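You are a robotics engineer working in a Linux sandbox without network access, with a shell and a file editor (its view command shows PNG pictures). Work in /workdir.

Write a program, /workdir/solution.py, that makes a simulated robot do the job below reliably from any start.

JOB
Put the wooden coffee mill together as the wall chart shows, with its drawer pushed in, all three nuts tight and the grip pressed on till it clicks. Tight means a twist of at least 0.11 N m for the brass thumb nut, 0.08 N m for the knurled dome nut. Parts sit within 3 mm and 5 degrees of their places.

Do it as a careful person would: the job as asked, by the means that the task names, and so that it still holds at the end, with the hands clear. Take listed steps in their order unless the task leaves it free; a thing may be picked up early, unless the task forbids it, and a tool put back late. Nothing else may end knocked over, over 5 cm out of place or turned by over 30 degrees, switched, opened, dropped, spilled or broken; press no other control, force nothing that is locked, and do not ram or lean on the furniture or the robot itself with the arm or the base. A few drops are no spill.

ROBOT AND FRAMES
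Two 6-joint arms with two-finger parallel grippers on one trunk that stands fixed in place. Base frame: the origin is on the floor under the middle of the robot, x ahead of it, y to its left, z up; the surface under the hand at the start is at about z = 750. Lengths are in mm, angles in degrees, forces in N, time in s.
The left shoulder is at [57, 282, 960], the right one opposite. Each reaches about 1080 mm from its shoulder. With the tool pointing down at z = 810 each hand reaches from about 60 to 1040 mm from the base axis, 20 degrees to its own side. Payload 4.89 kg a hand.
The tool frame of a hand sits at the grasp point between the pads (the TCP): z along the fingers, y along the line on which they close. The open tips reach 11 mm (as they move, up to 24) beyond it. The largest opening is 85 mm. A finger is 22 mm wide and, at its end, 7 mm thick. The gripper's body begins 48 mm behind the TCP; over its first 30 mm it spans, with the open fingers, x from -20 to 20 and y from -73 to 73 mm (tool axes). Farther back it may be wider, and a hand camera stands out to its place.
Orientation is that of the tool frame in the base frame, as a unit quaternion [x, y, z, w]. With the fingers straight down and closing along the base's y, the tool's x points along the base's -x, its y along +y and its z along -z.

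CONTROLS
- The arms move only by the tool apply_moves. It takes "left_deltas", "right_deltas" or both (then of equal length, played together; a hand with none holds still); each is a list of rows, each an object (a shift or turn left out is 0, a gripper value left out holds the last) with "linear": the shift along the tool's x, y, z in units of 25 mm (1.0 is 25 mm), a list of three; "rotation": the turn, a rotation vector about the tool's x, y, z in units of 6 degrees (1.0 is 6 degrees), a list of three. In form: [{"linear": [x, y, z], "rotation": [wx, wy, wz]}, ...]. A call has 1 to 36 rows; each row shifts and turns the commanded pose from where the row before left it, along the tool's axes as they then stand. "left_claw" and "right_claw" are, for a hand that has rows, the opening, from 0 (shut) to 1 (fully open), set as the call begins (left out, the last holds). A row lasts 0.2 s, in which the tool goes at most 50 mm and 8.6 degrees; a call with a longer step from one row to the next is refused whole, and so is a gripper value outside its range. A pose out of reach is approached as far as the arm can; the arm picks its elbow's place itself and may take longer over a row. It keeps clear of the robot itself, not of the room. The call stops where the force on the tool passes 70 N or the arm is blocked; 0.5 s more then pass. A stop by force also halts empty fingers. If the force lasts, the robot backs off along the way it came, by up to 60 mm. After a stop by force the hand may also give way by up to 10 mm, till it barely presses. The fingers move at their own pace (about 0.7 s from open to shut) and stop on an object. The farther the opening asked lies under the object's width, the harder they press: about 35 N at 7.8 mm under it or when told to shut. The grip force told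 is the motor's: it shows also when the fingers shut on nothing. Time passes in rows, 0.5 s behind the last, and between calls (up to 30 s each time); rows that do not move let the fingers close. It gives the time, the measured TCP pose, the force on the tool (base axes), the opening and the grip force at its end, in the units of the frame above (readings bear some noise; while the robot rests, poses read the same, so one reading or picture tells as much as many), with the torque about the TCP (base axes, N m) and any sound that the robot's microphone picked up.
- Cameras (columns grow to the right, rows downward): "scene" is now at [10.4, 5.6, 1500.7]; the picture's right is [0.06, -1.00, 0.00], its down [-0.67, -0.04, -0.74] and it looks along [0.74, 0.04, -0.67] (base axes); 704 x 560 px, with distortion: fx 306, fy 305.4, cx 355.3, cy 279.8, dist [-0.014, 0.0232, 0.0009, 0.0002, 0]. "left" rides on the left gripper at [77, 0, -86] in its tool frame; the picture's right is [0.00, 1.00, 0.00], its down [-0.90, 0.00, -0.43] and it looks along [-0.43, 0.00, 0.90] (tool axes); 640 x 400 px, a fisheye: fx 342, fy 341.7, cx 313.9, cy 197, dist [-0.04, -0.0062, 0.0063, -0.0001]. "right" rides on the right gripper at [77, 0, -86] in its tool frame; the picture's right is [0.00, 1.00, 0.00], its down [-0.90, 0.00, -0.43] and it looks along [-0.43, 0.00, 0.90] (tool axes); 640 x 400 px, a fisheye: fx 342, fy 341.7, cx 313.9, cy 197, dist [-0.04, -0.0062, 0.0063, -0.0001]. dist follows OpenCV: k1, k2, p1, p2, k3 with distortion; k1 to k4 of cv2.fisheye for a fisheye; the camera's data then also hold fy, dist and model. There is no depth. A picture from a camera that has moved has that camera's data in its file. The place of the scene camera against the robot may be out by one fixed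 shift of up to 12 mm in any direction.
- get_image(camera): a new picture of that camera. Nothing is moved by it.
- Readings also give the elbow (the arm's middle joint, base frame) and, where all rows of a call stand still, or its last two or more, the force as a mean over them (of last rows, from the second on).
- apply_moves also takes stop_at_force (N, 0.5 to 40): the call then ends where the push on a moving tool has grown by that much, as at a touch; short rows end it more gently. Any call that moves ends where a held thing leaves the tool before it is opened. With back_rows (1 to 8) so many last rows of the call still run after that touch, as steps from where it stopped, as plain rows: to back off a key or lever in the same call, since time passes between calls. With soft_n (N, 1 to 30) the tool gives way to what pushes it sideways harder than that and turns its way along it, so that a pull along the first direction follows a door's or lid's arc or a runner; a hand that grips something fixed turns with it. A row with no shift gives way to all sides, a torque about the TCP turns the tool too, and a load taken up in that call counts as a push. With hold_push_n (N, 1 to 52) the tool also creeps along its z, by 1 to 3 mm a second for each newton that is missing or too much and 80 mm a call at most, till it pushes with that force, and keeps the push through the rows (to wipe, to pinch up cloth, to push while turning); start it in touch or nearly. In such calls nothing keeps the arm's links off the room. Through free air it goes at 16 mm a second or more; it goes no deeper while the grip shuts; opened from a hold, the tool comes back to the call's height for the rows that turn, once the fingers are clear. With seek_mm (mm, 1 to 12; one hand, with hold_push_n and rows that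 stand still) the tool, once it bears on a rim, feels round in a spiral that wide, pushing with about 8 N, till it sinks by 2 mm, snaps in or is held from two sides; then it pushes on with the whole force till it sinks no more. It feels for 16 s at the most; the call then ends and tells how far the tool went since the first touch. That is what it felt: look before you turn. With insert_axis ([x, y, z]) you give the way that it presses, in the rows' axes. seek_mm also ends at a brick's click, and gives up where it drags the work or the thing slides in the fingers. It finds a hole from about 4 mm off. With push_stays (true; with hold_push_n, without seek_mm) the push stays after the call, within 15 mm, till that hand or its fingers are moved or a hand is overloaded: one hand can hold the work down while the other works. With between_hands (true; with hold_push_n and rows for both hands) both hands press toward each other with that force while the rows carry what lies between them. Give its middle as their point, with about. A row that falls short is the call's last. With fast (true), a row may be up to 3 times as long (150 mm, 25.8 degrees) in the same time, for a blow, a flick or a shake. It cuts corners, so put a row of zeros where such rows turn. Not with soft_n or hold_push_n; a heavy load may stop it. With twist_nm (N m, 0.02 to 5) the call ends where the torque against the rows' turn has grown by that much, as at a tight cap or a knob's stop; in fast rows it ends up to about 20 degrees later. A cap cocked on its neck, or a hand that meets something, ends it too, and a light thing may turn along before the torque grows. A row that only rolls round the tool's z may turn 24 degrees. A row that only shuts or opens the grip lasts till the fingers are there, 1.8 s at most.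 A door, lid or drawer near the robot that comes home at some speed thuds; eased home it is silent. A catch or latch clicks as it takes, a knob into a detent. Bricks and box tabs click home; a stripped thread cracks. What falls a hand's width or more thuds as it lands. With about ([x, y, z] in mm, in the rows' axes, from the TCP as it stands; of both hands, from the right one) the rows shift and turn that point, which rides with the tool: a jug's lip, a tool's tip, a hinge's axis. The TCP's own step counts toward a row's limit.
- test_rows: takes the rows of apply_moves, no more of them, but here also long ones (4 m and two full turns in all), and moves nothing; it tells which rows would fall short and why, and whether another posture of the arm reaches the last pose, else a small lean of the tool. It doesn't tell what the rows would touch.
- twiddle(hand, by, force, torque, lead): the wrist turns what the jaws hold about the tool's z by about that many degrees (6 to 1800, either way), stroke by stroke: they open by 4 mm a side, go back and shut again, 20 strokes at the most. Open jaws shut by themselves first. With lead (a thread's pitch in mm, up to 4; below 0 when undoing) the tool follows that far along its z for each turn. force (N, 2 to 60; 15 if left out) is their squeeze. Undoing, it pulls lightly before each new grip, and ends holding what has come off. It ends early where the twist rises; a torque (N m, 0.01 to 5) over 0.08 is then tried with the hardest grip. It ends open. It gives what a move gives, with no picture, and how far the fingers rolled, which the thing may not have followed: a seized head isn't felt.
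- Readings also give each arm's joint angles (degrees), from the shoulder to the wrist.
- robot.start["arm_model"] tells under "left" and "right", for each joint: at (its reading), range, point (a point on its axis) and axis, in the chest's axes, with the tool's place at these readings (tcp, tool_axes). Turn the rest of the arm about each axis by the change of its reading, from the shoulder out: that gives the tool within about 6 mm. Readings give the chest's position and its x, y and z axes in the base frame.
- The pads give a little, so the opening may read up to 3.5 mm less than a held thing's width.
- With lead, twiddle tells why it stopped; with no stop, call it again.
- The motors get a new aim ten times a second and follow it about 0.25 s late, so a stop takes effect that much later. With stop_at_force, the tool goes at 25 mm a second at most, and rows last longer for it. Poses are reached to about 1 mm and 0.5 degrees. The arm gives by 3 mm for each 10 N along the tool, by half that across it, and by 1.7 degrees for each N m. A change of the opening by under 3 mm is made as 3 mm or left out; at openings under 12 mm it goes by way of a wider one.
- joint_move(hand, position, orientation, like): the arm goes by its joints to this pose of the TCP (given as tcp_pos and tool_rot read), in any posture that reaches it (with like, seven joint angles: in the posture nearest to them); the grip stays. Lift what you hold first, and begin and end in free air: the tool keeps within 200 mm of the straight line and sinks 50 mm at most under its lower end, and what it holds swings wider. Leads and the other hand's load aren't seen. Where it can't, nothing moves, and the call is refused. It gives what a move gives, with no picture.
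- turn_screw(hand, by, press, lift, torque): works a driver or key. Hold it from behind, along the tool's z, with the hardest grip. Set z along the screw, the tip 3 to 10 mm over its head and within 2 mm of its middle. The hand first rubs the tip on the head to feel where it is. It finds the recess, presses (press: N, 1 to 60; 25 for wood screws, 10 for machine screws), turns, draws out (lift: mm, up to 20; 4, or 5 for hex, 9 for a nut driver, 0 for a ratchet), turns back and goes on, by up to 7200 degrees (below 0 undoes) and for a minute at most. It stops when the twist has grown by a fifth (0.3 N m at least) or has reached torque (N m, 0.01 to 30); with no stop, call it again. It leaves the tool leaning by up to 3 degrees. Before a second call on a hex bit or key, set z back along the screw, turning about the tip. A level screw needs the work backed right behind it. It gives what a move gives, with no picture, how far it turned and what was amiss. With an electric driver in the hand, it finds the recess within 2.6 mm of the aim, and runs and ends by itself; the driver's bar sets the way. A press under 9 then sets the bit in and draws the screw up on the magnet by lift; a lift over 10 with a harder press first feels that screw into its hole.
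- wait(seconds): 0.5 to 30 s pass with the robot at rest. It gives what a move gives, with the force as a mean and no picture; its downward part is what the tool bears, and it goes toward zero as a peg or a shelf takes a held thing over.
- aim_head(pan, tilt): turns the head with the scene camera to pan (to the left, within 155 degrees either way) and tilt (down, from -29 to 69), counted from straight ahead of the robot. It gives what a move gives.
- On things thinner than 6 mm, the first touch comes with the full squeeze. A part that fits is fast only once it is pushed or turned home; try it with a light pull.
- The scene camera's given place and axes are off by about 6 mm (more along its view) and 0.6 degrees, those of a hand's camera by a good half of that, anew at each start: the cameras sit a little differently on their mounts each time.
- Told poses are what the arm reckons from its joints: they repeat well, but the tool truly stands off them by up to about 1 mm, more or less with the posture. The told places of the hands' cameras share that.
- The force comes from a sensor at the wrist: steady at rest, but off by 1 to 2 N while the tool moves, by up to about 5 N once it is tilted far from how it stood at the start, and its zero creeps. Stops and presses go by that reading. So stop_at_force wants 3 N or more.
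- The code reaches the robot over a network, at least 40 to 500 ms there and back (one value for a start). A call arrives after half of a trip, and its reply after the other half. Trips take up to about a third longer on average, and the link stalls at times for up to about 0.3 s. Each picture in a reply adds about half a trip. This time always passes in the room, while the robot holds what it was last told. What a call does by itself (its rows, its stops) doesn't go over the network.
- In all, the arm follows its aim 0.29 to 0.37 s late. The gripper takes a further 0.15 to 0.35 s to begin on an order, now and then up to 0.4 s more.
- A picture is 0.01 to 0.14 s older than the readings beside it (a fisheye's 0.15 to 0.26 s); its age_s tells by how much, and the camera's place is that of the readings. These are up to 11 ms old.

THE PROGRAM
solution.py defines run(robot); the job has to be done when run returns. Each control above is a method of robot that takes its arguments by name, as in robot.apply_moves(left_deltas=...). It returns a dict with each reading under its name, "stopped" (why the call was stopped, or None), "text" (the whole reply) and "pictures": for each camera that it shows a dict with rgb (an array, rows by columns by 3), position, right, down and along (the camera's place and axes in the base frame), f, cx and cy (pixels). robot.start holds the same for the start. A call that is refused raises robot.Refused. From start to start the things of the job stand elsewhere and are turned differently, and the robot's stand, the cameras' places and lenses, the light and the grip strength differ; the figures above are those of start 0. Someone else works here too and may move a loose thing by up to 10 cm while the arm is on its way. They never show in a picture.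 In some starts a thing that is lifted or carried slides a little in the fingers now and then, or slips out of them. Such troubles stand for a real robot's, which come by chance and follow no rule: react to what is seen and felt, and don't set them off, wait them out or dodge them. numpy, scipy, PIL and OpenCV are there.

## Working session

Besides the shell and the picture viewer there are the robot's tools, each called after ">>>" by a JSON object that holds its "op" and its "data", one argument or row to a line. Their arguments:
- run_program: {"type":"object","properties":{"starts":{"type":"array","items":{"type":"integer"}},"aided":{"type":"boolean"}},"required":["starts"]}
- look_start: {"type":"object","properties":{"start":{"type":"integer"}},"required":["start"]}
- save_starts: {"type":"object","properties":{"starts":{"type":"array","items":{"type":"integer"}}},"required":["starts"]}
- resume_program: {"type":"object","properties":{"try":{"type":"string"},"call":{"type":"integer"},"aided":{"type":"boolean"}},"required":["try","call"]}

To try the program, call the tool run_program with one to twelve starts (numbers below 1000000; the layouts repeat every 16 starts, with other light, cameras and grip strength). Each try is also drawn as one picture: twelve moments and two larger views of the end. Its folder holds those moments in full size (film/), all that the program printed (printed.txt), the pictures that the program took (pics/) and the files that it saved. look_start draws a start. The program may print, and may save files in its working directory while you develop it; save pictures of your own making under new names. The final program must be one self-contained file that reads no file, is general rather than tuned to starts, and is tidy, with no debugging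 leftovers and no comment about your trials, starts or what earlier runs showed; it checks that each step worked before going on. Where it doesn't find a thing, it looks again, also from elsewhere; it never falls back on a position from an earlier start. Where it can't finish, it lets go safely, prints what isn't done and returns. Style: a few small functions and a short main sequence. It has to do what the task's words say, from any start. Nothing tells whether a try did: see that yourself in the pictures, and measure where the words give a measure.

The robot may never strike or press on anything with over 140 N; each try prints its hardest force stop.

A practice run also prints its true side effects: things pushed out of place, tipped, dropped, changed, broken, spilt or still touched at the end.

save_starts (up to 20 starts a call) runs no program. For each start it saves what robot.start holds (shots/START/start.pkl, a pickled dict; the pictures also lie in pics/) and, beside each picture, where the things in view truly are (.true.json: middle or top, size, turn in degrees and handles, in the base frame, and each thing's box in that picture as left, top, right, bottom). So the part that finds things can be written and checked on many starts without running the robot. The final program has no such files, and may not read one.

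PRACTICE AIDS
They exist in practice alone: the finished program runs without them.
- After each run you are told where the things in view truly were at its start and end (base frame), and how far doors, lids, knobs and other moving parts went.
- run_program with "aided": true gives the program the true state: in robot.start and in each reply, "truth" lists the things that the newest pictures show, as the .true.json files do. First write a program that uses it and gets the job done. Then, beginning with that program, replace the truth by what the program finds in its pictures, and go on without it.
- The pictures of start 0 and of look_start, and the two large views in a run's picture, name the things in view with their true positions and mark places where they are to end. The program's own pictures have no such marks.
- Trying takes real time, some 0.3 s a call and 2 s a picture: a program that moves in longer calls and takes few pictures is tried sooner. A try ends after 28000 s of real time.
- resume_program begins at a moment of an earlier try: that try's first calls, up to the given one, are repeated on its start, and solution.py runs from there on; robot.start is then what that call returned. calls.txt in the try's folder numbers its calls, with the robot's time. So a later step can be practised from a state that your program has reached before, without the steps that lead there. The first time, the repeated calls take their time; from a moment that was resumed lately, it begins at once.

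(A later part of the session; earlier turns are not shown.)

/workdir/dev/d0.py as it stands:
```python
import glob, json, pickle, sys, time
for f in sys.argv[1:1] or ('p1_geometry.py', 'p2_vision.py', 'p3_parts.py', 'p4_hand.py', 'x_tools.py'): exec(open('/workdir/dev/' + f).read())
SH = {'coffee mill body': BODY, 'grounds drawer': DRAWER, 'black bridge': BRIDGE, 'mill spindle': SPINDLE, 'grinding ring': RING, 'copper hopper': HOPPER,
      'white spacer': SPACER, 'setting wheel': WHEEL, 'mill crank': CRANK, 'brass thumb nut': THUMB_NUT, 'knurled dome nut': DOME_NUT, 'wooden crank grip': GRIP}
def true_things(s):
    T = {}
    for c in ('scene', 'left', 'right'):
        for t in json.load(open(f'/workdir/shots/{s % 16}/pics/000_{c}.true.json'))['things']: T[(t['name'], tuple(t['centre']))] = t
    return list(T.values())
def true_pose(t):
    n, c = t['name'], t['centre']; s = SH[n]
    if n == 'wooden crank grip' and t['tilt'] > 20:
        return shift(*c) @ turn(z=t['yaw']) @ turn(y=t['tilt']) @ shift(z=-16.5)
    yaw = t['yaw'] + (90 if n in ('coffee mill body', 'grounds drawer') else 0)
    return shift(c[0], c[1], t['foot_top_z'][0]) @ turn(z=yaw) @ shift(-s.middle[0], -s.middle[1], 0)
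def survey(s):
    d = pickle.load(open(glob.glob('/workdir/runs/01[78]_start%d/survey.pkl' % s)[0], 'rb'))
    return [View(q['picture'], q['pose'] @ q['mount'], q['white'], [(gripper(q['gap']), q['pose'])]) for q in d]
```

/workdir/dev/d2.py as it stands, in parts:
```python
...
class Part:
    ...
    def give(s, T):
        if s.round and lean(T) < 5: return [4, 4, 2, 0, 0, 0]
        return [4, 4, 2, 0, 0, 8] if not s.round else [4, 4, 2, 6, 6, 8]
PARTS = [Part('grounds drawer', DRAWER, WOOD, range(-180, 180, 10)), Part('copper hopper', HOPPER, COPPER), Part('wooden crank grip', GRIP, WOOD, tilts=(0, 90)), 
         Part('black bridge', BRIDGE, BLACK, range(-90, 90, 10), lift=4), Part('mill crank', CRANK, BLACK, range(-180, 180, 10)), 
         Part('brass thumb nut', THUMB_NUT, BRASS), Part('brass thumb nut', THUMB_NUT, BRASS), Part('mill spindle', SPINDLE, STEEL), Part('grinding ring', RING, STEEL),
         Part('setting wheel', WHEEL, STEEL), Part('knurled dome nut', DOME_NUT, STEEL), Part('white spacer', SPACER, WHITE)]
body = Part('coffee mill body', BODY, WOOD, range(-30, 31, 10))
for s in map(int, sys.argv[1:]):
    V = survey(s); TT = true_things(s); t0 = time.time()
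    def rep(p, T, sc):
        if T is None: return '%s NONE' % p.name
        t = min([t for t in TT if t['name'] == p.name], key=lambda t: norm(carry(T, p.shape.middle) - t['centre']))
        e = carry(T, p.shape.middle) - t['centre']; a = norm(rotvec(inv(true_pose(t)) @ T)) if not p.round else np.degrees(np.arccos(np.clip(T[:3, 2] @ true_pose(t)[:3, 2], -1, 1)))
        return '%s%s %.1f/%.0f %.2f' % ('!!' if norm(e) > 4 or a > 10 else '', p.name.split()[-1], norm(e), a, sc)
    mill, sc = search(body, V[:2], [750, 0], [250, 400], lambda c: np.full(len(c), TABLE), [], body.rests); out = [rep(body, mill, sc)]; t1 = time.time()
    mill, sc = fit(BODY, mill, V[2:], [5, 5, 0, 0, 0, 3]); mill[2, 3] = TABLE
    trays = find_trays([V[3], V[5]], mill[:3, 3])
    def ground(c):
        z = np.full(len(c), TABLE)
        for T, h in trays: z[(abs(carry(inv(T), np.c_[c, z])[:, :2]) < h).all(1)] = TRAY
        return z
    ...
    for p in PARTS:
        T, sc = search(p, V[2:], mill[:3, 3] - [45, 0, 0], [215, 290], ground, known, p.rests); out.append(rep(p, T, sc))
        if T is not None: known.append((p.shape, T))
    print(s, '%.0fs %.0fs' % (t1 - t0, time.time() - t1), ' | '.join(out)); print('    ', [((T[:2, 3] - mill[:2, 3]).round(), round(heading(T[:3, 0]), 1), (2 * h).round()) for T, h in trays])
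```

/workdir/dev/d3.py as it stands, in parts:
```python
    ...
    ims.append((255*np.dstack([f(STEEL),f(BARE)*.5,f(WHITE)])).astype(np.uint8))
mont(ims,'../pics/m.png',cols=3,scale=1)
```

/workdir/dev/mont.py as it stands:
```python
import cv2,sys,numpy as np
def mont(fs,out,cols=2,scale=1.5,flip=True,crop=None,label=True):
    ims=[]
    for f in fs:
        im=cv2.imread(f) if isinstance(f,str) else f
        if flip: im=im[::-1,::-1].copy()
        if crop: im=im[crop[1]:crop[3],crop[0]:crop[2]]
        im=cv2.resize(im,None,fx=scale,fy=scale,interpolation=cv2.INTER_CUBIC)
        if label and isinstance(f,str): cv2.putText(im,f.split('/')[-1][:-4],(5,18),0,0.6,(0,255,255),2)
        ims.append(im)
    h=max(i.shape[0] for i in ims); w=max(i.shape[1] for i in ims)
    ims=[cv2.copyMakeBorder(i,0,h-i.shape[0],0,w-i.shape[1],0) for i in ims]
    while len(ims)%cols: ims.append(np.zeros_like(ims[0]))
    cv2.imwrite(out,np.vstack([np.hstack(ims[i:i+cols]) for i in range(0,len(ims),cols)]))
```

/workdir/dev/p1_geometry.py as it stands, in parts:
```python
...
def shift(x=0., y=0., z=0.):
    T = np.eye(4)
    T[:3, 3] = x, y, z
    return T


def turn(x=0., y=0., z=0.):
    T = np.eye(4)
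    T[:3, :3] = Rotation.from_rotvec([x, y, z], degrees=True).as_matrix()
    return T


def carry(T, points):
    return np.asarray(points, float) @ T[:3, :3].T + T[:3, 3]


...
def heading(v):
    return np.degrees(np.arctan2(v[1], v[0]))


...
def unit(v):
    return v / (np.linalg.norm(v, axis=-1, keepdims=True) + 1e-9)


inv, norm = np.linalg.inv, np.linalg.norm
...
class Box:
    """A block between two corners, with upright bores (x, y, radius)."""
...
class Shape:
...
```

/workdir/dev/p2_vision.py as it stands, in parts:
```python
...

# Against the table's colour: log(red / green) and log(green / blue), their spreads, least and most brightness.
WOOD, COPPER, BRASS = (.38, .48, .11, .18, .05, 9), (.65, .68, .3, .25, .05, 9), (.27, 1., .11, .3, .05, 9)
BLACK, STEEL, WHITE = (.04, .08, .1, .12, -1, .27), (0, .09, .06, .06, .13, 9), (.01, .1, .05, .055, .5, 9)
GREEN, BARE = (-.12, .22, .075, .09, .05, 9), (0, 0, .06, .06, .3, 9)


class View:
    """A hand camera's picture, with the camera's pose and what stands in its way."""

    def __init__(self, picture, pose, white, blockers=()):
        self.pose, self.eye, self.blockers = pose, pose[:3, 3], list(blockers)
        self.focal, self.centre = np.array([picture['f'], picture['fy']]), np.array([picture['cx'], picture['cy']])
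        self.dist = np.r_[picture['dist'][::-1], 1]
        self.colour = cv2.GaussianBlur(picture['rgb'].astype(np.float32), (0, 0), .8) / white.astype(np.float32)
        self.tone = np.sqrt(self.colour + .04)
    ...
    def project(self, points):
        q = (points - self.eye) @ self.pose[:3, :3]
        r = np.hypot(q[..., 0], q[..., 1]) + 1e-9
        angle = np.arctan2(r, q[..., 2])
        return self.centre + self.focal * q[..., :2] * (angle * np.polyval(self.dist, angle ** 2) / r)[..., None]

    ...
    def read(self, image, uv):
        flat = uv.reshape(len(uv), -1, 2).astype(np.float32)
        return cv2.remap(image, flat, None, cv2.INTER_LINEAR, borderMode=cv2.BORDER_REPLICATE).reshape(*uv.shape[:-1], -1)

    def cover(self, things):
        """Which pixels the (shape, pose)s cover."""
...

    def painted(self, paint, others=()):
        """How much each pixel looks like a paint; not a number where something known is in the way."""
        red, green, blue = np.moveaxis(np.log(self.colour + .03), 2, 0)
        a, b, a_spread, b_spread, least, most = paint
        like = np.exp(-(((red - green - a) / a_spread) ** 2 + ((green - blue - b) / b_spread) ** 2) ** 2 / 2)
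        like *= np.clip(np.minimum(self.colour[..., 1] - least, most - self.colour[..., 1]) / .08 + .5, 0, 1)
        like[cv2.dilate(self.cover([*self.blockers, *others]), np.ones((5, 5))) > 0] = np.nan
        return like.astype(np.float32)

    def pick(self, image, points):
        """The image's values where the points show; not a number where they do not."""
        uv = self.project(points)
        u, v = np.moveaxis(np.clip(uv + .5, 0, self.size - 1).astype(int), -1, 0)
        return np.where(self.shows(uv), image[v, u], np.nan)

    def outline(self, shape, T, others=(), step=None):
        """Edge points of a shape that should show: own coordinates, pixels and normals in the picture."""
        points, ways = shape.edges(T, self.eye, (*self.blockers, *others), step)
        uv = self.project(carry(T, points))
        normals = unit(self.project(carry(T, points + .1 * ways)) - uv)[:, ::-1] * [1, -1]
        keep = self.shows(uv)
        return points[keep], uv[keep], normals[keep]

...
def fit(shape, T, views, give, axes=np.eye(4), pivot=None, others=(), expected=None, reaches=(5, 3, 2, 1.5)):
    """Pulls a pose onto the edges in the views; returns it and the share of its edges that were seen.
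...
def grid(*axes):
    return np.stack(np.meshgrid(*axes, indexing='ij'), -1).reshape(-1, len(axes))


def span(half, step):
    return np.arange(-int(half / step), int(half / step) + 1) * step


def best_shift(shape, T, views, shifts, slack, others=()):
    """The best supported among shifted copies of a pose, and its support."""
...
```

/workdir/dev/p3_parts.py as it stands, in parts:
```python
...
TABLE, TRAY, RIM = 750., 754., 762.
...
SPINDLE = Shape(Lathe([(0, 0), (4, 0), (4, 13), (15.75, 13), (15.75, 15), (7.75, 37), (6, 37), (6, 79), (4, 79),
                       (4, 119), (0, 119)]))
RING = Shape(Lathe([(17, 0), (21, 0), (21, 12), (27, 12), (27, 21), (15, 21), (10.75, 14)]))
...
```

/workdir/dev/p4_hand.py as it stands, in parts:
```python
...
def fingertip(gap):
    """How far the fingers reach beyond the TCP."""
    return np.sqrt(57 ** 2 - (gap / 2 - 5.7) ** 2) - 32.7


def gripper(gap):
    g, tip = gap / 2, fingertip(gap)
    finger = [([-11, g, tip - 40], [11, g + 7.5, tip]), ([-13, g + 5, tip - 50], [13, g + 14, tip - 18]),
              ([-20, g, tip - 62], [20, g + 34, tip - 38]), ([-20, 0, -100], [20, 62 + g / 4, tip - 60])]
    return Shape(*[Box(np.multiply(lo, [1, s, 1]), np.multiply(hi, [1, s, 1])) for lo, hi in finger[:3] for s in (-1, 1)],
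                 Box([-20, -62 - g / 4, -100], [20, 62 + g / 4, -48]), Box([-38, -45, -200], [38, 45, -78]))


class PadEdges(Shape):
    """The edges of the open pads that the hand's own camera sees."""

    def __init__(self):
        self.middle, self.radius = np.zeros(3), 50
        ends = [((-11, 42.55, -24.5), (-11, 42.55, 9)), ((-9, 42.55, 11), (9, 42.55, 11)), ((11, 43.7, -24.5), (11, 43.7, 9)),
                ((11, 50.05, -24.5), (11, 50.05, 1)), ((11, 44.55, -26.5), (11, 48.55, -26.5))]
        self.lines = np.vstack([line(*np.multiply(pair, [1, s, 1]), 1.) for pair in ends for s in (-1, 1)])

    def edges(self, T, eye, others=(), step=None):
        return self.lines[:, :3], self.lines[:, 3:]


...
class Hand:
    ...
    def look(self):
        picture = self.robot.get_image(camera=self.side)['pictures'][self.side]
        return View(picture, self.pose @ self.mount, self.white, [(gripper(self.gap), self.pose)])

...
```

View /workdir/pics/m.png

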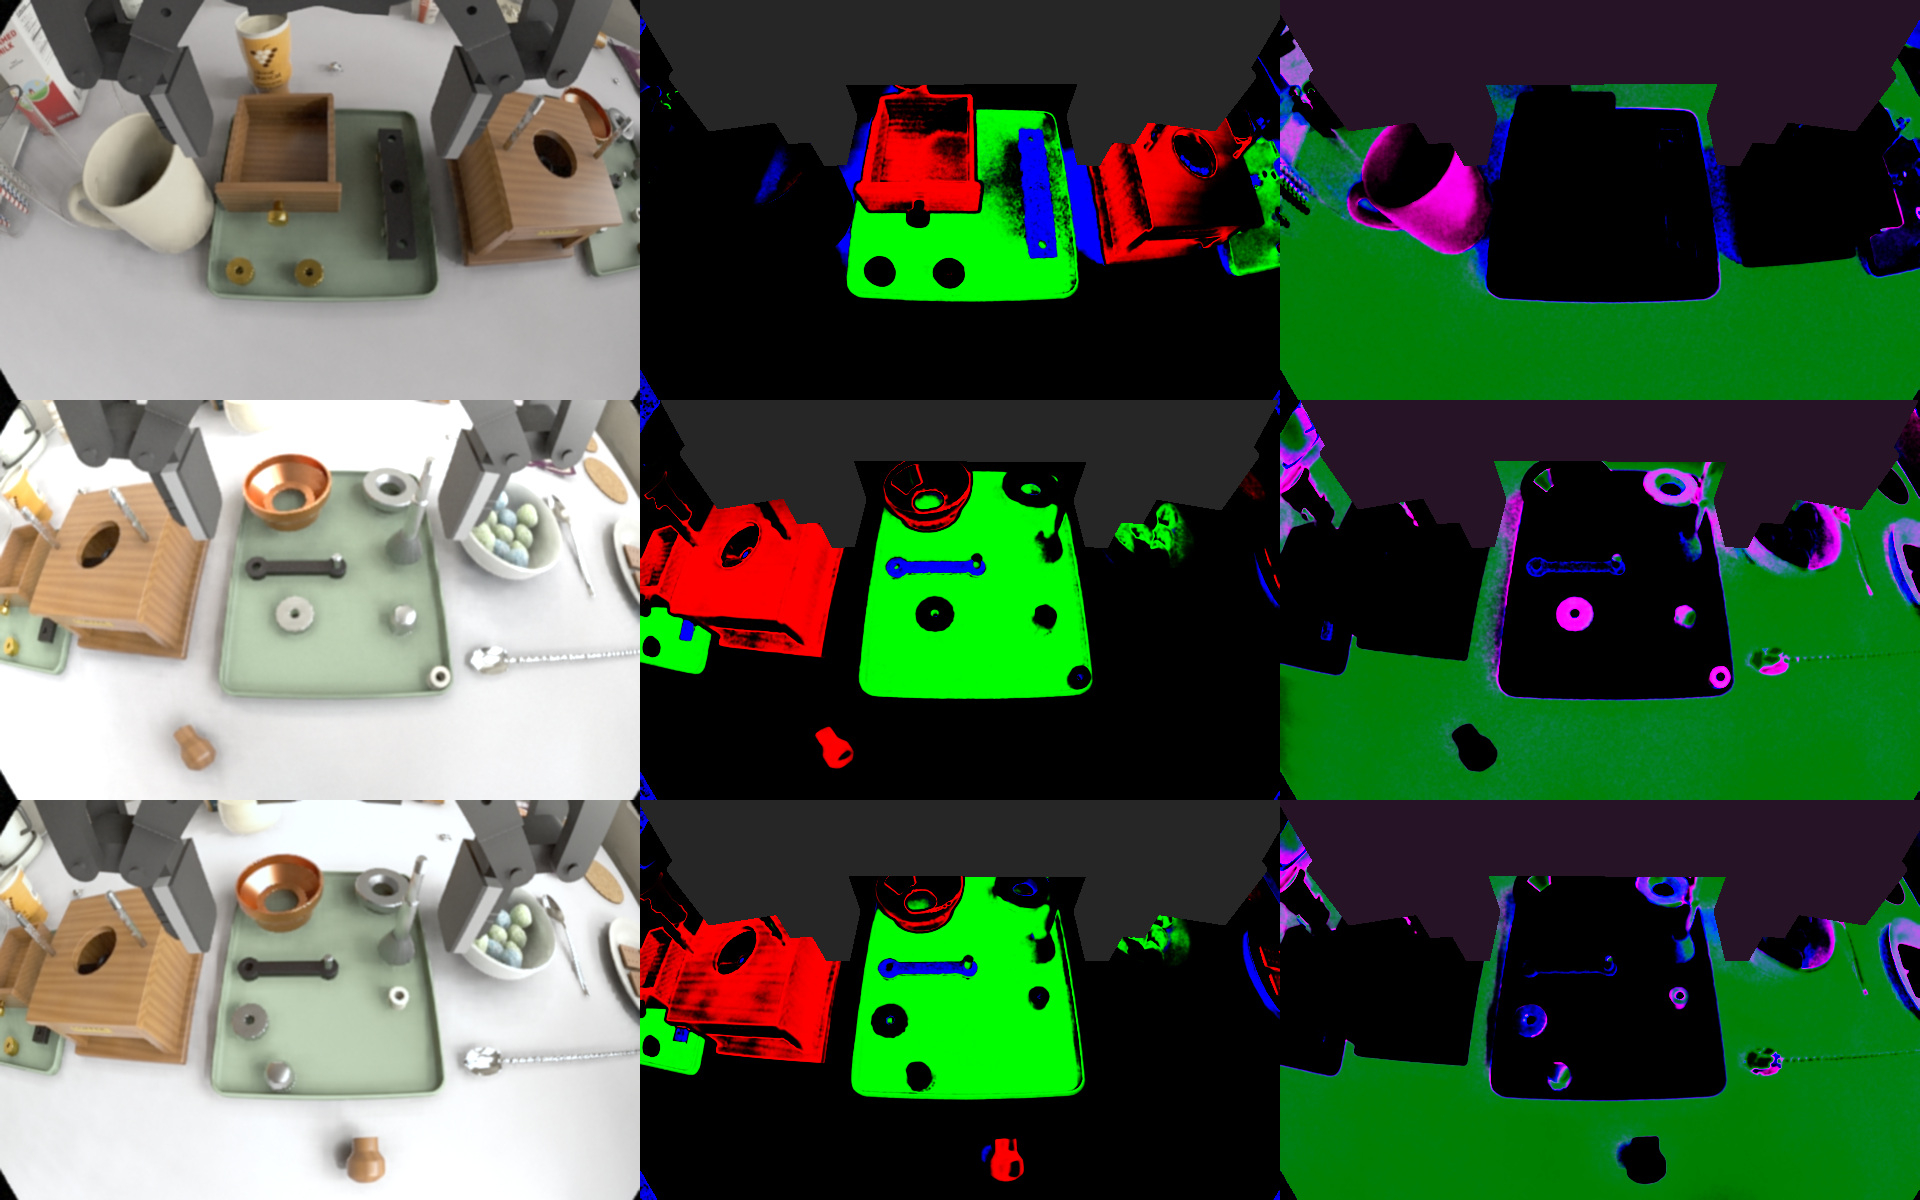

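```bash
cd /workdir/dev; python3 - <<'EOF'
s = open('p2_vision.py').read()
a = s.index('# Against the table'); b = s.index('class View')
s = s[:a] + '''# Against the table's colour: log(red / green) and log(green / blue), their spreads, least and most brightness.
WOOD, COPPER, BRASS = (.37, .47, .13, .21, .03, 9), (.65, .68, .33, .28, .03, 9), (.27, 1., .11, .3, .03, 9)
BLACK, STEEL, WHITE = (.04, .08, .1, .12, -1, .27), (-.01, .07, .09, .11, .13, 9), (.01, .08, .06, .09, .5, 9)
GREEN, BARE = (-.11, .22, .085, .1, .03, 9), (0, .01, .06, .06, .3, 9)


''' + s[b:]
a = s.index('    def painted'); b = s.index('    def pick')
s = s[:a] + '''    def standing_out(self, width):
        """How much each pixel differs from what prevails within so many pixels of it."""
        scale = min(1., 7.5 / width)
        small = cv2.resize(np.clip(self.tone * 160, 0, 255).astype(np.uint8), None, fx=scale, fy=scale, interpolation=cv2.INTER_NEAREST)
        off = self.tone - cv2.resize(cv2.medianBlur(small, 15), tuple(self.size)) / np.float32(160)
        return np.clip((abs(off.mean(2)) + 4 * norm(off - off.mean(2, keepdims=True), axis=2) - .04) / .06, 0, 1)

    def painted(self, paint, others=(), width=None):
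        """How much each pixel looks like a paint; not a number where something known is in the way."""
        red, green, blue = np.moveaxis(np.log(self.colour + .03), 2, 0)
        a, b, a_spread, b_spread, least, most = paint
        like = np.exp(-(((red - green - a) / a_spread) ** 2 + ((green - blue - b) / b_spread) ** 2) ** 2 / 2)
        like *= np.clip(np.minimum(self.colour[..., 1] - least, most - self.colour[..., 1]) / .08 + .5, 0, 1)
        if paint in (BLACK, STEEL, WHITE):
            like *= self.standing_out(width)
        like[cv2.dilate(self.cover([*self.blockers, *others]), np.ones((3, 3))) > 0] = np.nan
        return like.astype(np.float32)

''' + s[b:]
open('p2_vision.py', 'w').write(s)
s = open('p4_hand.py').read()
a = s.index('def gripper'); b = s.index('class PadEdges')
s = s[:a] + '''def mirrored(boxes):
    return Shape(*[Box(np.multiply(lo, [1, s, 1]), np.multiply(hi, [1, s, 1])) for lo, hi in boxes for s in (-1, 1)])


def finger_boxes(gap):
    g, tip = gap / 2, fingertip(gap)
    return [([-11, g, tip - 40], [11, g + 7.5, tip]), ([-13, g + 5, tip - 50], [13, g + 14, tip - 18]),
            ([-20, g, tip - 62], [20, g + 34, tip - 38])]


''' + s[b:]
s = s.replace('[(gripper(self.gap), self.pose)]', '[(mirrored(finger_boxes(self.gap)), self.pose)]')
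open('p4_hand.py', 'w').write(s)
s = open('d0.py').read().replace("gripper(q['gap'])", "mirrored(finger_boxes(q['gap']))"); open('d0.py', 'w').write(s)
EOF
cat > p5_search.py <<'EOF'

# ---------------------------------------------------------------- finding things


def paint_share(maps, points):
    """The mean likeness of the points (..., n, 3) that show, marked down where few of them do."""
    like = np.concatenate([view.pick(image, points) for view, image in maps.items()], -1)
    return np.nansum(like, -1) / np.maximum(np.isfinite(like).sum(-1), .6 * points.shape[-2])


def paint_maps(part, views, others):
    width = min(part.shape.radius, 40) * 2 * 340
    return {view: view.painted(part.paint, others, width / (view.eye[2] - TABLE)) for view in views}


def likely_spots(shape, maps, cells, rests, apart):
    """For each of the spots where the paint suits best, the resting poses that suit there."""
    cells = cells[paint_share(maps, cells[:, None] + carry(rests[0], shape.core[:8])) > .2]
    halo = shape.hull[np.linspace(0, len(shape.hull) - 1, 24).astype(int)]
    halo = halo + 6 * unit(halo - shape.middle)
    merit = np.array([paint_share(maps, cells[:, None] + carry(T, shape.core))
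                      - .5 * paint_share(maps, cells[:, None] + carry(T, halo)) for T in rests])
    spots, enough = [], max(.1, .45 * merit.max(initial=0))
    while len(spots) < 8 and merit.max(initial=0) > enough:
        near = norm(cells - cells[merit.max(0).argmax()], axis=1) < apart
        here = merit * near
        spots.append([shift(*cells[row.argmax()]) @ T for row, T in zip(here, rests) if row.max() > .7 * here.max()])
        merit[:, near] = 0
    return spots


def search(part, views, middle, half, ground, others, rests):
    """Looks for a part in an oblong; returns its likeliest pose and a score from 0 to 1."""
    shape, maps = part.shape, paint_maps(part, views, others)
    step = np.clip(shape.radius / 10, 2.5, 6)
    cells = grid(span(half[0], step), span(half[1], step)) + middle[:2]
    guesses, found = [], [(None, 0.)]
    for poses in likely_spots(shape, maps, np.column_stack([cells, ground(cells)]), rests, 6 * step):
        core = carry(poses[0], shape.core)
        best = sorted(views, key=lambda v: -np.isfinite(v.pick(maps[v], core)).mean() / norm(v.eye - core[0]))[:2]
        for T in poses:
            T, support = best_shift(shape, T, best, grid(*[span(3 * step, step / 2)] * 2, [0]), 2, others)
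            guesses.append((support * paint_share(maps, carry(T, shape.core)) ** .5, T, best))
    for _, T, best in sorted(guesses, key=lambda guess: -guess[0])[:5]:
        T, score = fit(shape, T, best, part.give(T), others=others)
        found.append((T, score * paint_share(maps, carry(T, shape.core)) ** .5))
    return max(found, key=lambda one: one[1])


def find_trays(view, middle):
    """The green trays that a view shows, each as its pose and its half length and width."""
    cells = grid(span(300, 1), span(420, 1), [RIM - 2]) + [*middle[:2], 0]
    green = (view.pick(view.painted(GREEN), cells) > .5).reshape(601, 841).astype(np.uint8)
    trays = []
    for blob in cv2.findContours(cv2.morphologyEx(green, cv2.MORPH_OPEN, np.ones((3, 3))), cv2.RETR_EXTERNAL, cv2.CHAIN_APPROX_NONE)[0]:
        if cv2.contourArea(blob) > 12000:
            (x, y), size, angle = cv2.minAreaRect(blob[:, :, ::-1].copy())
            trays.append((shift(middle[0] + x - 300, middle[1] + y - 420, TABLE) @ turn(z=angle), np.array(size) / 2))
    return trays
EOF
python3 - <<'EOF'
s = open('/workdir/dev/d2.py').read()
s = s.replace("find_trays([V[3], V[5]], mill[:3, 3])", "find_trays(V[3], mill[:3, 3]) + find_trays(V[5], mill[:3, 3])")
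s = s.replace("Part('mill spindle', SPINDLE, STEEL), Part('grinding ring', RING, STEEL)", "Part('grinding ring', RING, STEEL), Part('mill spindle', SPINDLE, STEEL)")
s = s.replace("print('    ', [((T[:2, 3] - mill[:2, 3]).round(), round(heading(T[:3, 0]), 1), (2 * h).round()) for T, h in trays])", "print('    ', *['%s %.1f %s' % (T[:2, 3].round(), heading(T[:3, 0]), (2 * h).round()) for T, h in trays])")
s = s.replace("return '%s%s %.1f/%.0f %.2f' % ('!!' if norm(e) > 4 or a > 10 else '', p.name.split()[-1], norm(e), a, sc)", "return '!!%s %.0f/%.0f %.2f' % (p.name.split()[-2][:4] + p.name.split()[-1], norm(e), a, sc) if norm(e) > 4 or a > 10 else '%.2f' % sc")
open('/workdir/dev/d2.py', 'w').write(s)
EOF
export OMP_NUM_THREADS=1; python3 d2.py 16 17 18 19 20 21 22 23 > /tmp/a & python3 d2.py 24 25 26 27 28 29 30 31 > /tmp/b; wait; cat /tmp/a /tmp/b
```

```text
16 4s 17s 0.38 | 0.43 | 0.44 | 0.53 | !!blacbridge 6/1 0.56 | !!millcrank 203/109 0.32 | 0.45 | !!thumnut 6/0 0.41 | !!grinring 500/0 0.40 | !!millspindle 35/0 0.27 | !!settwheel 230/0 0.60 | !!domenut 508/0 0.33 | !!whitspacer 416/0 0.48
     [796. 298.] 90.0 [182. 181.] [818. -57.] 90.0 [181. 229.]
17 4s 15s 0.49 | 0.55 | 0.54 | 0.58 | 0.68 | !!millcrank 152/70 0.36 | 0.57 | 0.55 | !!grinring 497/0 0.38 | !!millspindle 61/0 0.39 | 0.68 | !!domenut 230/0 0.46 | !!whitspacer 252/0 0.43
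     [844. 146.] 90.0 [180. 180.] [ 869. -207.] 90.0 [181. 229.]
18 3s 14s 0.61 | 0.57 | 0.55 | !!crangrip 4/157 0.40 | 0.71 | !!millcrank 206/100 0.32 | 0.69 | 0.66 | !!grinring 483/0 0.35 | !!millspindle 259/0 0.30 | 0.69 | 0.45 | !!whitspacer 213/0 0.41
     [794. 247.] 90.0 [181. 180.] [ 818. -107.] 0.0 [227. 180.]
19 3s 14s 0.62 | 0.59 | 0.60 | 0.69 | 0.64 | !!millcrank 207/91 0.44 | 0.63 | 0.60 | !!grinring 503/0 0.41 | !!millspindle 266/0 0.43 | 0.71 | 0.53 | 0.61
     [794. 247.] 90.0 [182. 179.] [ 817. -106.] 0.0 [228. 180.]
20 3s 17s 0.51 | 0.62 | 0.59 | 0.49 | 0.73 | !!millcrank 202/112 0.39 | !!thumnut 4/0 0.62 | 0.58 | !!grinring 505/0 0.44 | !!millspindle 497/0 0.36 | 0.70 | 0.61 | !!whitspacer 179/0 0.48
     [795. 147.] 90.0 [181. 180.] [ 820. -206.] 0.5 [232. 181.]
21 4s 16s 0.59 | 0.53 | 0.58 | 0.58 | 0.53 | !!millcrank 207/99 0.36 | 0.58 | 0.57 | 0.68 | !!millspindle 53/0 0.49 | 0.66 | !!domenut 154/0 0.42 | 0.50
     [791. 151.] 0.0 [177. 172.] [ 820. -205.] 90.0 [176. 231.]
22 4s 16s 0.62 | 0.53 | 0.59 | 0.57 | 0.61 | !!millcrank 192/114 0.42 | 0.63 | 0.58 | !!grinring 500/0 0.39 | !!millspindle 505/0 0.30 | 0.77 | !!domenut 211/0 0.53 | 0.69
     [792.  97.] 90.0 [180. 179.] [ 821. -245.] 90.0 [176. 230.]
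23 4s 18s !!millbody 4/1 0.58 | 0.51 | 0.52 | 0.57 | !!blacbridge 6/0 0.47 | !!millcrank 211/89 0.39 | !!thumnut 5/0 0.52 | 0.39 | !!grinring 183/0 0.53 | !!millspindle 278/0 0.49 | 0.65 | !!domenut 60/0 0.54 | 0.54
     [ 829. -204.] 90.0 [179. 229.]
24 3s 16s 0.59 | 0.59 | 0.50 | 0.57 | 0.64 | !!millcrank 163/92 0.40 | 0.69 | 0.60 | !!grinring 501/0 0.40 | !!millspindle 56/0 0.50 | 0.64 | 0.47 | 0.49
     [842. 196.] 90.0 [181. 179.] [ 867. -158.] 89.5 [180. 228.]
25 4s 15s !!millbody 7/0 0.39 | 0.52 | 0.59 | 0.47 | 0.66 | !!millcrank 403/102 0.33 | 0.62 | 0.60 | !!grinring 179/0 0.41 | !!millspindle 507/0 0.35 | 0.71 | !!domenut 196/0 0.47 | 0.64
     [732. 295.] 90.0 [182. 178.] [770. -57.] 90.0 [180. 229.]
26 3s 13s 0.48 | 0.58 | 0.55 | 0.47 | 0.76 | !!millcrank 405/109 0.40 | 0.61 | 0.60 | !!grinring 176/0 0.35 | !!millspindle 293/0 0.40 | 0.72 | 0.46 | !!whitspacer 194/0 0.46
     [744. 297.] 90.0 [180. 180.] [768. -55.] 0.0 [228. 180.]
27 3s 14s !!millbody 23/20 0.38 | 0.53 | 0.57 | !!crangrip 325/105 0.51 | 0.57 | !!millcrank 180/109 0.50 | 0.64 | 0.62 | !!grinring 103/0 0.36 | !!millspindle 69/0 0.40 | 0.66 | !!domenut 266/0 0.42 | 0.50
     [ 718. -156.] 90.0 [180. 229.]
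28 3s 16s 0.43 | 0.44 | 0.57 | 0.58 | 0.59 | !!millcrank 203/112 0.38 | 0.61 | 0.55 | !!grinring 505/0 0.38 | !!millspindle 269/0 0.53 | 0.75 | 0.44 | !!whitspacer 226/0 0.36
     [842. 246.] 90.0 [181. 179.] [ 869. -107.] 90.0 [180. 229.]
29 4s 17s 0.53 | 0.57 | 0.57 | 0.57 | 0.69 | !!millcrank 202/109 0.47 | 0.58 | 0.56 | !!grinring 96/0 0.40 | !!millspindle 280/0 0.53 | 0.59 | !!domenut 508/0 0.46 | !!whitspacer 256/0 0.51
     [792. 246.] 90.0 [182. 178.] [ 819. -106.] 0.0 [230. 181.]
30 4s 16s 0.56 | 0.60 | 0.56 | 0.59 | 0.66 | !!millcrank 414/91 0.45 | 0.65 | 0.63 | !!grinring 71/0 0.40 | !!millspindle 503/0 0.34 | 0.64 | 0.59 | 0.60
     [794. 147.] 90.0 [182. 180.] [ 818. -208.] 90.0 [181. 229.]
31 4s 17s 0.67 | 0.58 | 0.59 | 0.55 | 0.70 | !!millcrank 202/128 0.40 | 0.70 | 0.63 | 0.63 | !!millspindle 299/0 0.44 | 0.66 | 0.54 | !!whitspacer 209/0 0.50
     [843.  96.] 90.0 [182. 180.] [ 867. -257.] 90.0 [181. 228.]
```

```bash
cd /workdir/dev; cat > d4.py <<'EOF'
src = open('d2.py').read(); exec(src[:src.index('for s in map')])
from mont import mont
for s in (17, 20):
    V = survey(s); TT = true_things(s)
    known = [(SH[t['name']], true_pose(t)) for t in TT if t['name'] in SH]
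    for p in PARTS[4:5] + PARTS[7:]:
        T = true_pose([t for t in TT if t['name'] == p.name][0])
        oth = [k for k in known if k[0] is not p.shape]
        maps = paint_maps(p, V[2:], oth)
        print(s, p.name, len(p.shape.core), [round(float(paint_share({v: maps[v]}, carry(T, p.shape.core))), 2) for v in maps], [round(fit(p.shape, T, [v], p.give(T), others=oth)[1], 2) for v in V[2:]])
ims = []
for k in (2, 4, 5):
    v = V[k]
    ims.append((255*np.clip(v.colour[...,::-1]*.8,0,1)**.65).astype(np.uint8))
    f = lambda p: np.nan_to_num(paint_maps(p, [v], known[:0])[v], nan=.15)
    ims.append((255*np.dstack([f(PARTS[4]), f(PARTS[7]), f(PARTS[11])])).astype(np.uint8))
mont(ims, '../pics/m.png', cols=2, scale=1)
EOF
python3 d4.py
```

```text
17 mill crank 40 [0.0, 0.24, 0.55, 0.66] [0.0, 0.77, 0.61, 0.6]
17 grinding ring 40 [0.0, 0.76, 0.8, 0.82] [0.0, 0.77, 0.66, 0.67]
17 mill spindle 40 [0.04, 0.0, 0.81, 0.67] [0.68, 0.68, 0.64, 0.62]
17 setting wheel 40 [0.8, 0.0, 0.86, 0.84] [0.86, 0.9, 0.75, 0.76]
17 knurled dome nut 40 [0.57, 0.0, 0.0, 0.81] [0.65, 0.0, 0.0, 0.5]
17 white spacer 40 [0.33, 0.0, 0.49, 0.88] [0.75, 0.0, 0.58, 0.67]
20 mill crank 40 [0.0, 0.41, 0.48, 0.59] [0.0, 0.84, 0.73, 0.7]
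20 grinding ring 40 [0.0, 0.53, 0.82, 0.8] [0.0, 0.85, 0.78, 0.73]
20 mill spindle 40 [0.13, 0.0, 0.89, 0.7] [0.72, 0.55, 0.73, 0.65]
20 setting wheel 40 [0.84, 0.0, 0.8, 0.78] [0.86, 0.9, 0.83, 0.79]
20 knurled dome nut 40 [0.68, 0.0, 0.0, 0.76] [0.76, 0.0, 0.72, 0.58]
20 white spacer 40 [0.19, 0.0, 0.7, 0.66] [0.85, 0.91, 0.85, 0.83]
```

View /workdir/pics/m.png

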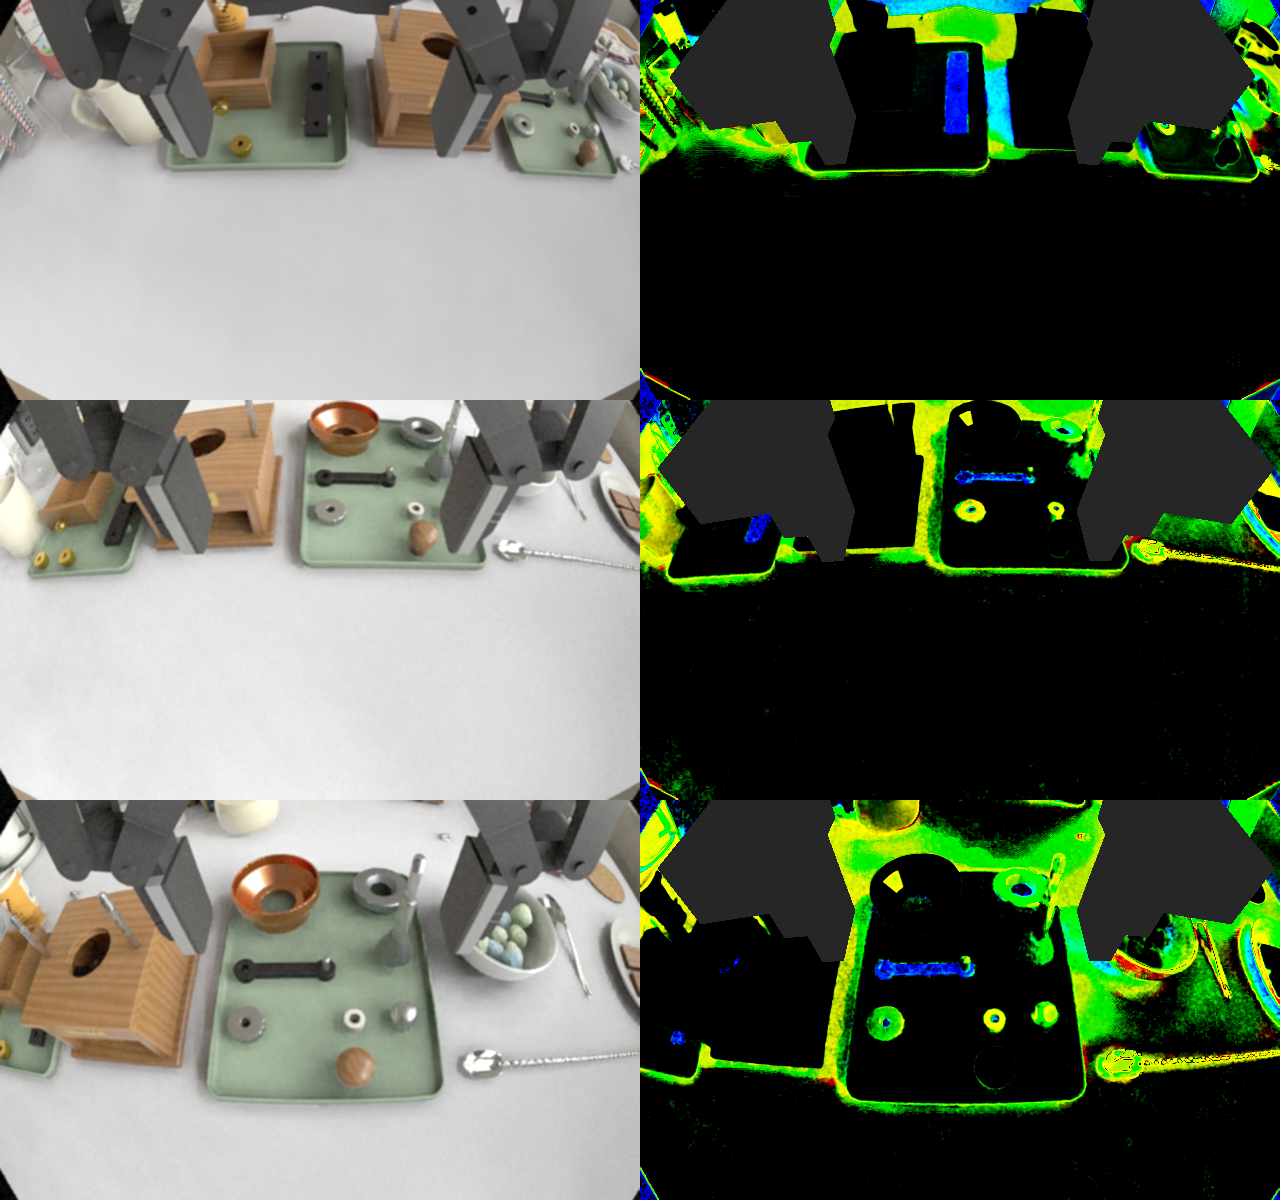

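```bash
cd /workdir/dev; python3 - <<'EOF'
s = open('p2_vision.py').read()
a = s.index('    def standing_out'); b = s.index('    def painted')
s = s[:a] + s[b:]
s = s.replace('''        if paint in (BLACK, STEEL, WHITE):
            like *= self.standing_out(width)
''', '').replace('others=(), width=None', 'others=()')
s = s.replace('(.04, .08, .1, .12, -1, .27)', '(.03, .08, .16, .2, -1, .3)')
open('p2_vision.py', 'w').write(s)
s = open('p5_search.py').read()
a = s.index('def paint_share'); b = s.index('def find_trays')
s = s[:a] + '''def paint_share(view, paint, points):
    """The mean likeness of the points (..., n, 3) that show, marked down where few of them do."""
    like = view.pick(paint, points)
    return np.nansum(like, -1) / np.maximum(np.isfinite(like).sum(-1), .6 * points.shape[-2])


def sweep(shape, view, paint, cells, rests):
    """Tries the resting poses on all the cells; yields the best guess of each tile and pose, with its merit."""
    slack = 2 if shape.radius < 45 else 3
    cells = cells[paint_share(view, paint, cells[:, None] + carry(rests[0], shape.core[:8])) > .2]
    tiles = (cells[:, :2] // 50) @ [1, 1000]
    for tile in np.unique(tiles):
        for T in rests:
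            here = cells[tiles == tile]
            share = paint_share(view, paint, here[:, None] + carry(T, shape.core[:20]))
            here, share = here[share > .4], share[share > .4]
            if len(here):
                points, _, normals = view.outline(shape, shift(*here.mean(0)) @ T, step=2 + shape.radius / 10)
                if len(points) > 12:
                    uv = view.project(carry(T, points) + here[:, None])
                    merit = (view.support(uv, normals, slack) - .4 * view.support(uv, normals[:, ::-1] * [1, -1], slack)) * share ** .5
                    yield merit.max(), shift(*here[merit.argmax()]) @ T


def judge(part, T, views, paints, others, give):
    """Fits a guess to the two views that show it best; returns the pose and a score from 0 to 1."""
    core = carry(T, part.shape.core)
    worth = {view: np.isfinite(view.pick(paints[view], core)).mean() / norm(view.eye - core[0]) for view in views}
    best = [view for view in sorted(views, key=worth.get)[-2:] if worth[view] >= .6 * max(worth.values())]
    T, score = fit(part.shape, T, best, give, others=others)
    return T, score * np.mean([paint_share(view, paints[view], carry(T, part.shape.core)) for view in best]) ** .5


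def search(part, views, cells, others, rests):
    """Looks for a part on the cells; returns its likeliest pose and a score from 0 to 1."""
    paints, found = {view: view.painted(part.paint, others) for view in views}, [(None, 0.)]
    for view in views:
        guesses = sorted(sweep(part.shape, view, paints[view], cells, rests), key=lambda guess: -guess[0])
        found += [judge(part, T, views, paints, others, part.give(T)) for merit, T in guesses[:4] if merit > .6 * guesses[0][0]]
    return max(found, key=lambda one: one[1])


''' + s[b:]
s = s.replace("cv2.contourArea(blob) > 12000", "cv2.contourArea(cv2.convexHull(blob)) > 15000").replace("cv2.morphologyEx(green, cv2.MORPH_OPEN, np.ones((3, 3)))", "cv2.morphologyEx(cv2.morphologyEx(green, cv2.MORPH_OPEN, np.ones((3, 3))), cv2.MORPH_CLOSE, np.ones((9, 9)))")
open('p5_search.py', 'w').write(s)
s = open('d2.py').read()
s = s.replace("search(body, V[:2], [750, 0], [250, 400], lambda c: np.full(len(c), TABLE), [], body.rests)", "search(body, V[:2], grid(span(250, 6), span(400, 6), [TABLE]) + [750, 0, 0], [], body.rests)")
s = s.replace("        T, sc = search(p, V[2:], mill[:3, 3] - [45, 0, 0], [215, 290], ground, known, p.rests)", "        st = 2.5 if p.shape.radius < 45 else 4; c = grid(span(215, st), span(290, st)) + mill[:2, 3] - [45, 0]\n        T, sc = search(p, V[2:], np.c_[c, ground(c)], known, p.rests)")
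open('d2.py', 'w').write(s)
EOF
export OMP_NUM_THREADS=1; python3 d2.py 16 17 18 19 20 21 22 23 > /tmp/a & python3 d2.py 24 25 26 27 28 29 30 31 > /tmp/b; wait; cat /tmp/a /tmp/b
```

```text
16 5s 27s 0.56 | 0.57 | 0.45 | 0.62 | !!blacbridge 8/0 0.62 | !!millcrank 207/99 0.35 | 0.77 | !!thumnut 6/0 0.54 | 0.57 | 0.50 | 0.61 | !!domenut 123/0 0.59 | !!whitspacer 407/0 0.49
     [796. 298.] 90.0 [182. 180.] [818. -57.] 90.0 [182. 229.]
17 6s 28s !!millbody 4/0 0.56 | 0.58 | 0.54 | 0.59 | 0.72 | !!millcrank 405/102 0.39 | 0.65 | 0.56 | 0.59 | 0.48 | 0.69 | !!domenut 111/0 0.50 | 0.59
     [844. 146.] 90.0 [181. 180.] [ 869. -206.] 90.0 [181. 229.]
18 3s 25s 0.65 | 0.56 | 0.55 | !!crangrip 7/73 0.47 | 0.73 | !!millcrank 207/97 0.39 | 0.74 | 0.73 | 0.61 | 0.50 | 0.71 | 0.48 | !!whitspacer 5/0 0.51
     [794. 247.] 0.0 [180. 180.] [ 818. -108.] 90.0 [180. 227.]
19 6s 29s 0.62 | 0.61 | 0.60 | 0.76 | 0.66 | !!millcrank 213/81 0.36 | 0.67 | 0.59 | 0.66 | 0.55 | 0.72 | 0.52 | 0.65
     [794. 247.] 90.0 [182. 179.] [ 797. -101.] 59.1 [ 85. 240.] [ 817. -106.] 0.0 [228. 180.]
20 3s 28s 0.36 | 0.66 | 0.59 | 0.53 | 0.76 | !!millcrank 419/89 0.41 | 0.80 | 0.74 | 0.64 | 0.52 | 0.71 | 0.53 | 0.63
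     [ 799. -203.] 59.6 [ 86. 244.] [795. 147.] 90.0 [181. 180.] [ 820. -206.] 0.5 [232. 181.]
21 4s 23s 0.67 | 0.60 | 0.58 | 0.61 | 0.68 | !!millcrank 416/90 0.48 | 0.65 | 0.63 | 0.67 | 0.54 | 0.68 | 0.55 | 0.61
     [790. 147.] 0.0 [176. 179.] [ 820. -207.] 90.0 [180. 231.]
22 7s 29s 0.62 | 0.55 | 0.60 | 0.56 | 0.65 | !!millcrank 34/119 0.33 | 0.69 | 0.66 | 0.64 | 0.53 | 0.78 | 0.54 | 0.79
     [792.  96.] 90.0 [182. 179.] [ 821. -248.] 89.2 [182. 230.]
23 7s 35s !!millbody 4/1 0.58 | 0.42 | 0.52 | 0.63 | !!blacbridge 5/0 0.53 | !!millcrank 223/91 0.41 | !!thumnut 5/0 0.64 | !!thumnut 4/0 0.64 | 0.56 | 0.51 | 0.68 | !!domenut 137/0 0.49 | 0.60
     [ 829. -205.] 90.0 [180. 229.]
24 5s 24s 0.54 | 0.63 | 0.50 | 0.58 | 0.69 | !!millcrank 205/98 0.39 | 0.74 | 0.61 | 0.58 | 0.44 | 0.65 | !!domenut 361/0 0.47 | 0.55
     [842. 196.] 90.0 [181. 179.] [ 867. -158.] 89.5 [180. 228.]
25 7s 28s 0.48 | 0.56 | 0.59 | 0.50 | 0.71 | !!millcrank 209/97 0.35 | 0.72 | 0.61 | 0.65 | 0.57 | 0.74 | 0.49 | 0.65
     [732. 295.] 90.0 [181. 178.] [770. -57.] 90.0 [181. 229.]
26 5s 23s 0.49 | 0.60 | 0.55 | 0.49 | 0.78 | !!millcrank 208/97 0.45 | 0.80 | 0.68 | 0.65 | !!millspindle 61/0 0.57 | 0.75 | 0.50 | 0.67
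     [743. 296.] 0.0 [181. 180.] [768. -56.] 90.0 [180. 228.]
27 5s 32s 0.63 | 0.54 | 0.58 | 0.66 | 0.67 | !!millcrank 150/71 0.37 | !!thumnut 4/0 0.74 | 0.71 | 0.57 | 0.57 | 0.63 | 0.52 | 0.60
     [ 695. -151.] 59.9 [ 90. 238.] [ 718. -157.] 90.0 [182. 230.]
28 3s 25s !!millbody 4/0 0.45 | 0.47 | 0.57 | 0.61 | !!blacbridge 4/0 0.62 | !!millcrank 212/100 0.41 | 0.65 | 0.60 | 0.64 | 0.52 | 0.78 | 0.48 | 0.57
     [842. 245.] 90.0 [181. 179.] [848. -99.] 59.6 [ 85. 240.] [ 869. -108.] 89.6 [180. 230.]
29 4s 25s 0.66 | 0.60 | 0.57 | 0.58 | 0.73 | !!millcrank 415/91 0.50 | 0.76 | 0.66 | 0.59 | !!millspindle 49/0 0.44 | 0.61 | 0.50 | 0.64
     [792. 246.] 0.0 [179. 181.] [ 819. -106.] 90.0 [180. 230.]
30 4s 33s 0.57 | 0.58 | 0.57 | 0.58 | 0.69 | !!millcrank 202/101 0.54 | 0.73 | 0.71 | 0.60 | 0.51 | 0.64 | 0.58 | 0.69
     [794. 147.] 90.0 [182. 180.] [ 819. -208.] 90.0 [181. 229.]
31 6s 31s 0.63 | 0.62 | 0.59 | 0.58 | 0.72 | !!millcrank 220/90 0.43 | 0.70 | 0.70 | 0.63 | 0.56 | 0.69 | 0.54 | 0.64
     [843.  96.] 90.0 [182. 179.] [ 867. -257.] 90.0 [181. 228.]
```

```bash
cd /workdir/dev; cat > d5.py <<'EOF'
exec(open('d0.py').read())
for s in range(16, 32):
    V = survey(s); TT = true_things(s); out = []
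    for k in (0, 3, 1, 5):
        E = []
        for t in TT:
            if t['name'] not in (('brass thumb nut', 'black bridge', 'grounds drawer') if k in (0, 3) else ('setting wheel', 'mill crank', 'copper hopper', 'grinding ring')): continue
            T0 = true_pose(t); sh = SH[t['name']]
            T, _ = best_shift(sh, T0, [V[k]], grid(span(10, 1), span(10, 1), [0]), 2)
            T, sc = fit(sh, T, [V[k]], [4, 4, 0, 0, 0, 0])
            if sc > .45: E.append((T - T0)[:2, 3])
        out.append(str(np.median(E, 0).round(1)))
    print(s, ' '.join('%-13s' % o for o in out))
EOF
python3 d5.py
```

```text
16 [-0.2 -1.3]   [1.9 0.6]     [-2.4  1.7]   [0.1 0.3]    
17 [0.1 0.5]     [ 0.1 -1.3]   [0.5 0.9]     [0.2 0.9]    
18 [ 0.2 -1.4]   [ 0.7 -0.1]   [-0.9 -3.1]   [ 0.1 -0.8]  
19 [-1.4 -0.6]   [-0.4 -0.8]   [-1.5 -0. ]   [-1.4  0.5]  
20 [-0.4 -0.5]   [ 0.6 -0. ]   [-0.4  1. ]   [0.4 0.8]    
21 [-6.2 -1.5]   [-1.8 -0.5]   [0.9 0.7]     [ 0.8 -0.6]  
22 [-1.3  0. ]   [-0.9 -0.3]   [-0.3  0.5]   [-0.1  0.3]  
23 [-3.8 -0.2]   [-0.8 -0.1]   [-3.1  1.7]   [-1.7  1.4]  
24 [-2.9 -0.6]   [-1. -1.]     [-7.  -2.5]   [-2.1 -0.6]  
25 [-1.5 -0.4]   [-0.4 -0.4]   [ 2.8 -0.9]   [1.2 0.1]    
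26 [-2.3 -1.7]   [-0.3 -0.7]   [-0.4  2.1]   [-0.6  1.4]  
27 [-1.8  0.6]   [-0.6  0. ]   [-3.1 -1. ]   [-1.2 -0. ]  
28 [-4.4 -3.6]   [-1.4 -1. ]   [-1.7 -2. ]   [-0.2 -0.7]  
29 [-3.9 -0.9]   [-1.3 -1. ]   [ 1.2 -0.7]   [0.8 0.6]    
30 [-0.8 -0.4]   [-0.2 -1. ]   [-0.1 -2.5]   [ 0.  -0.8]  
31 [-1.7 -0.5]   [-0.5 -0.9]   [-1.5 -1.2]   [-1.1  0.4]  
```

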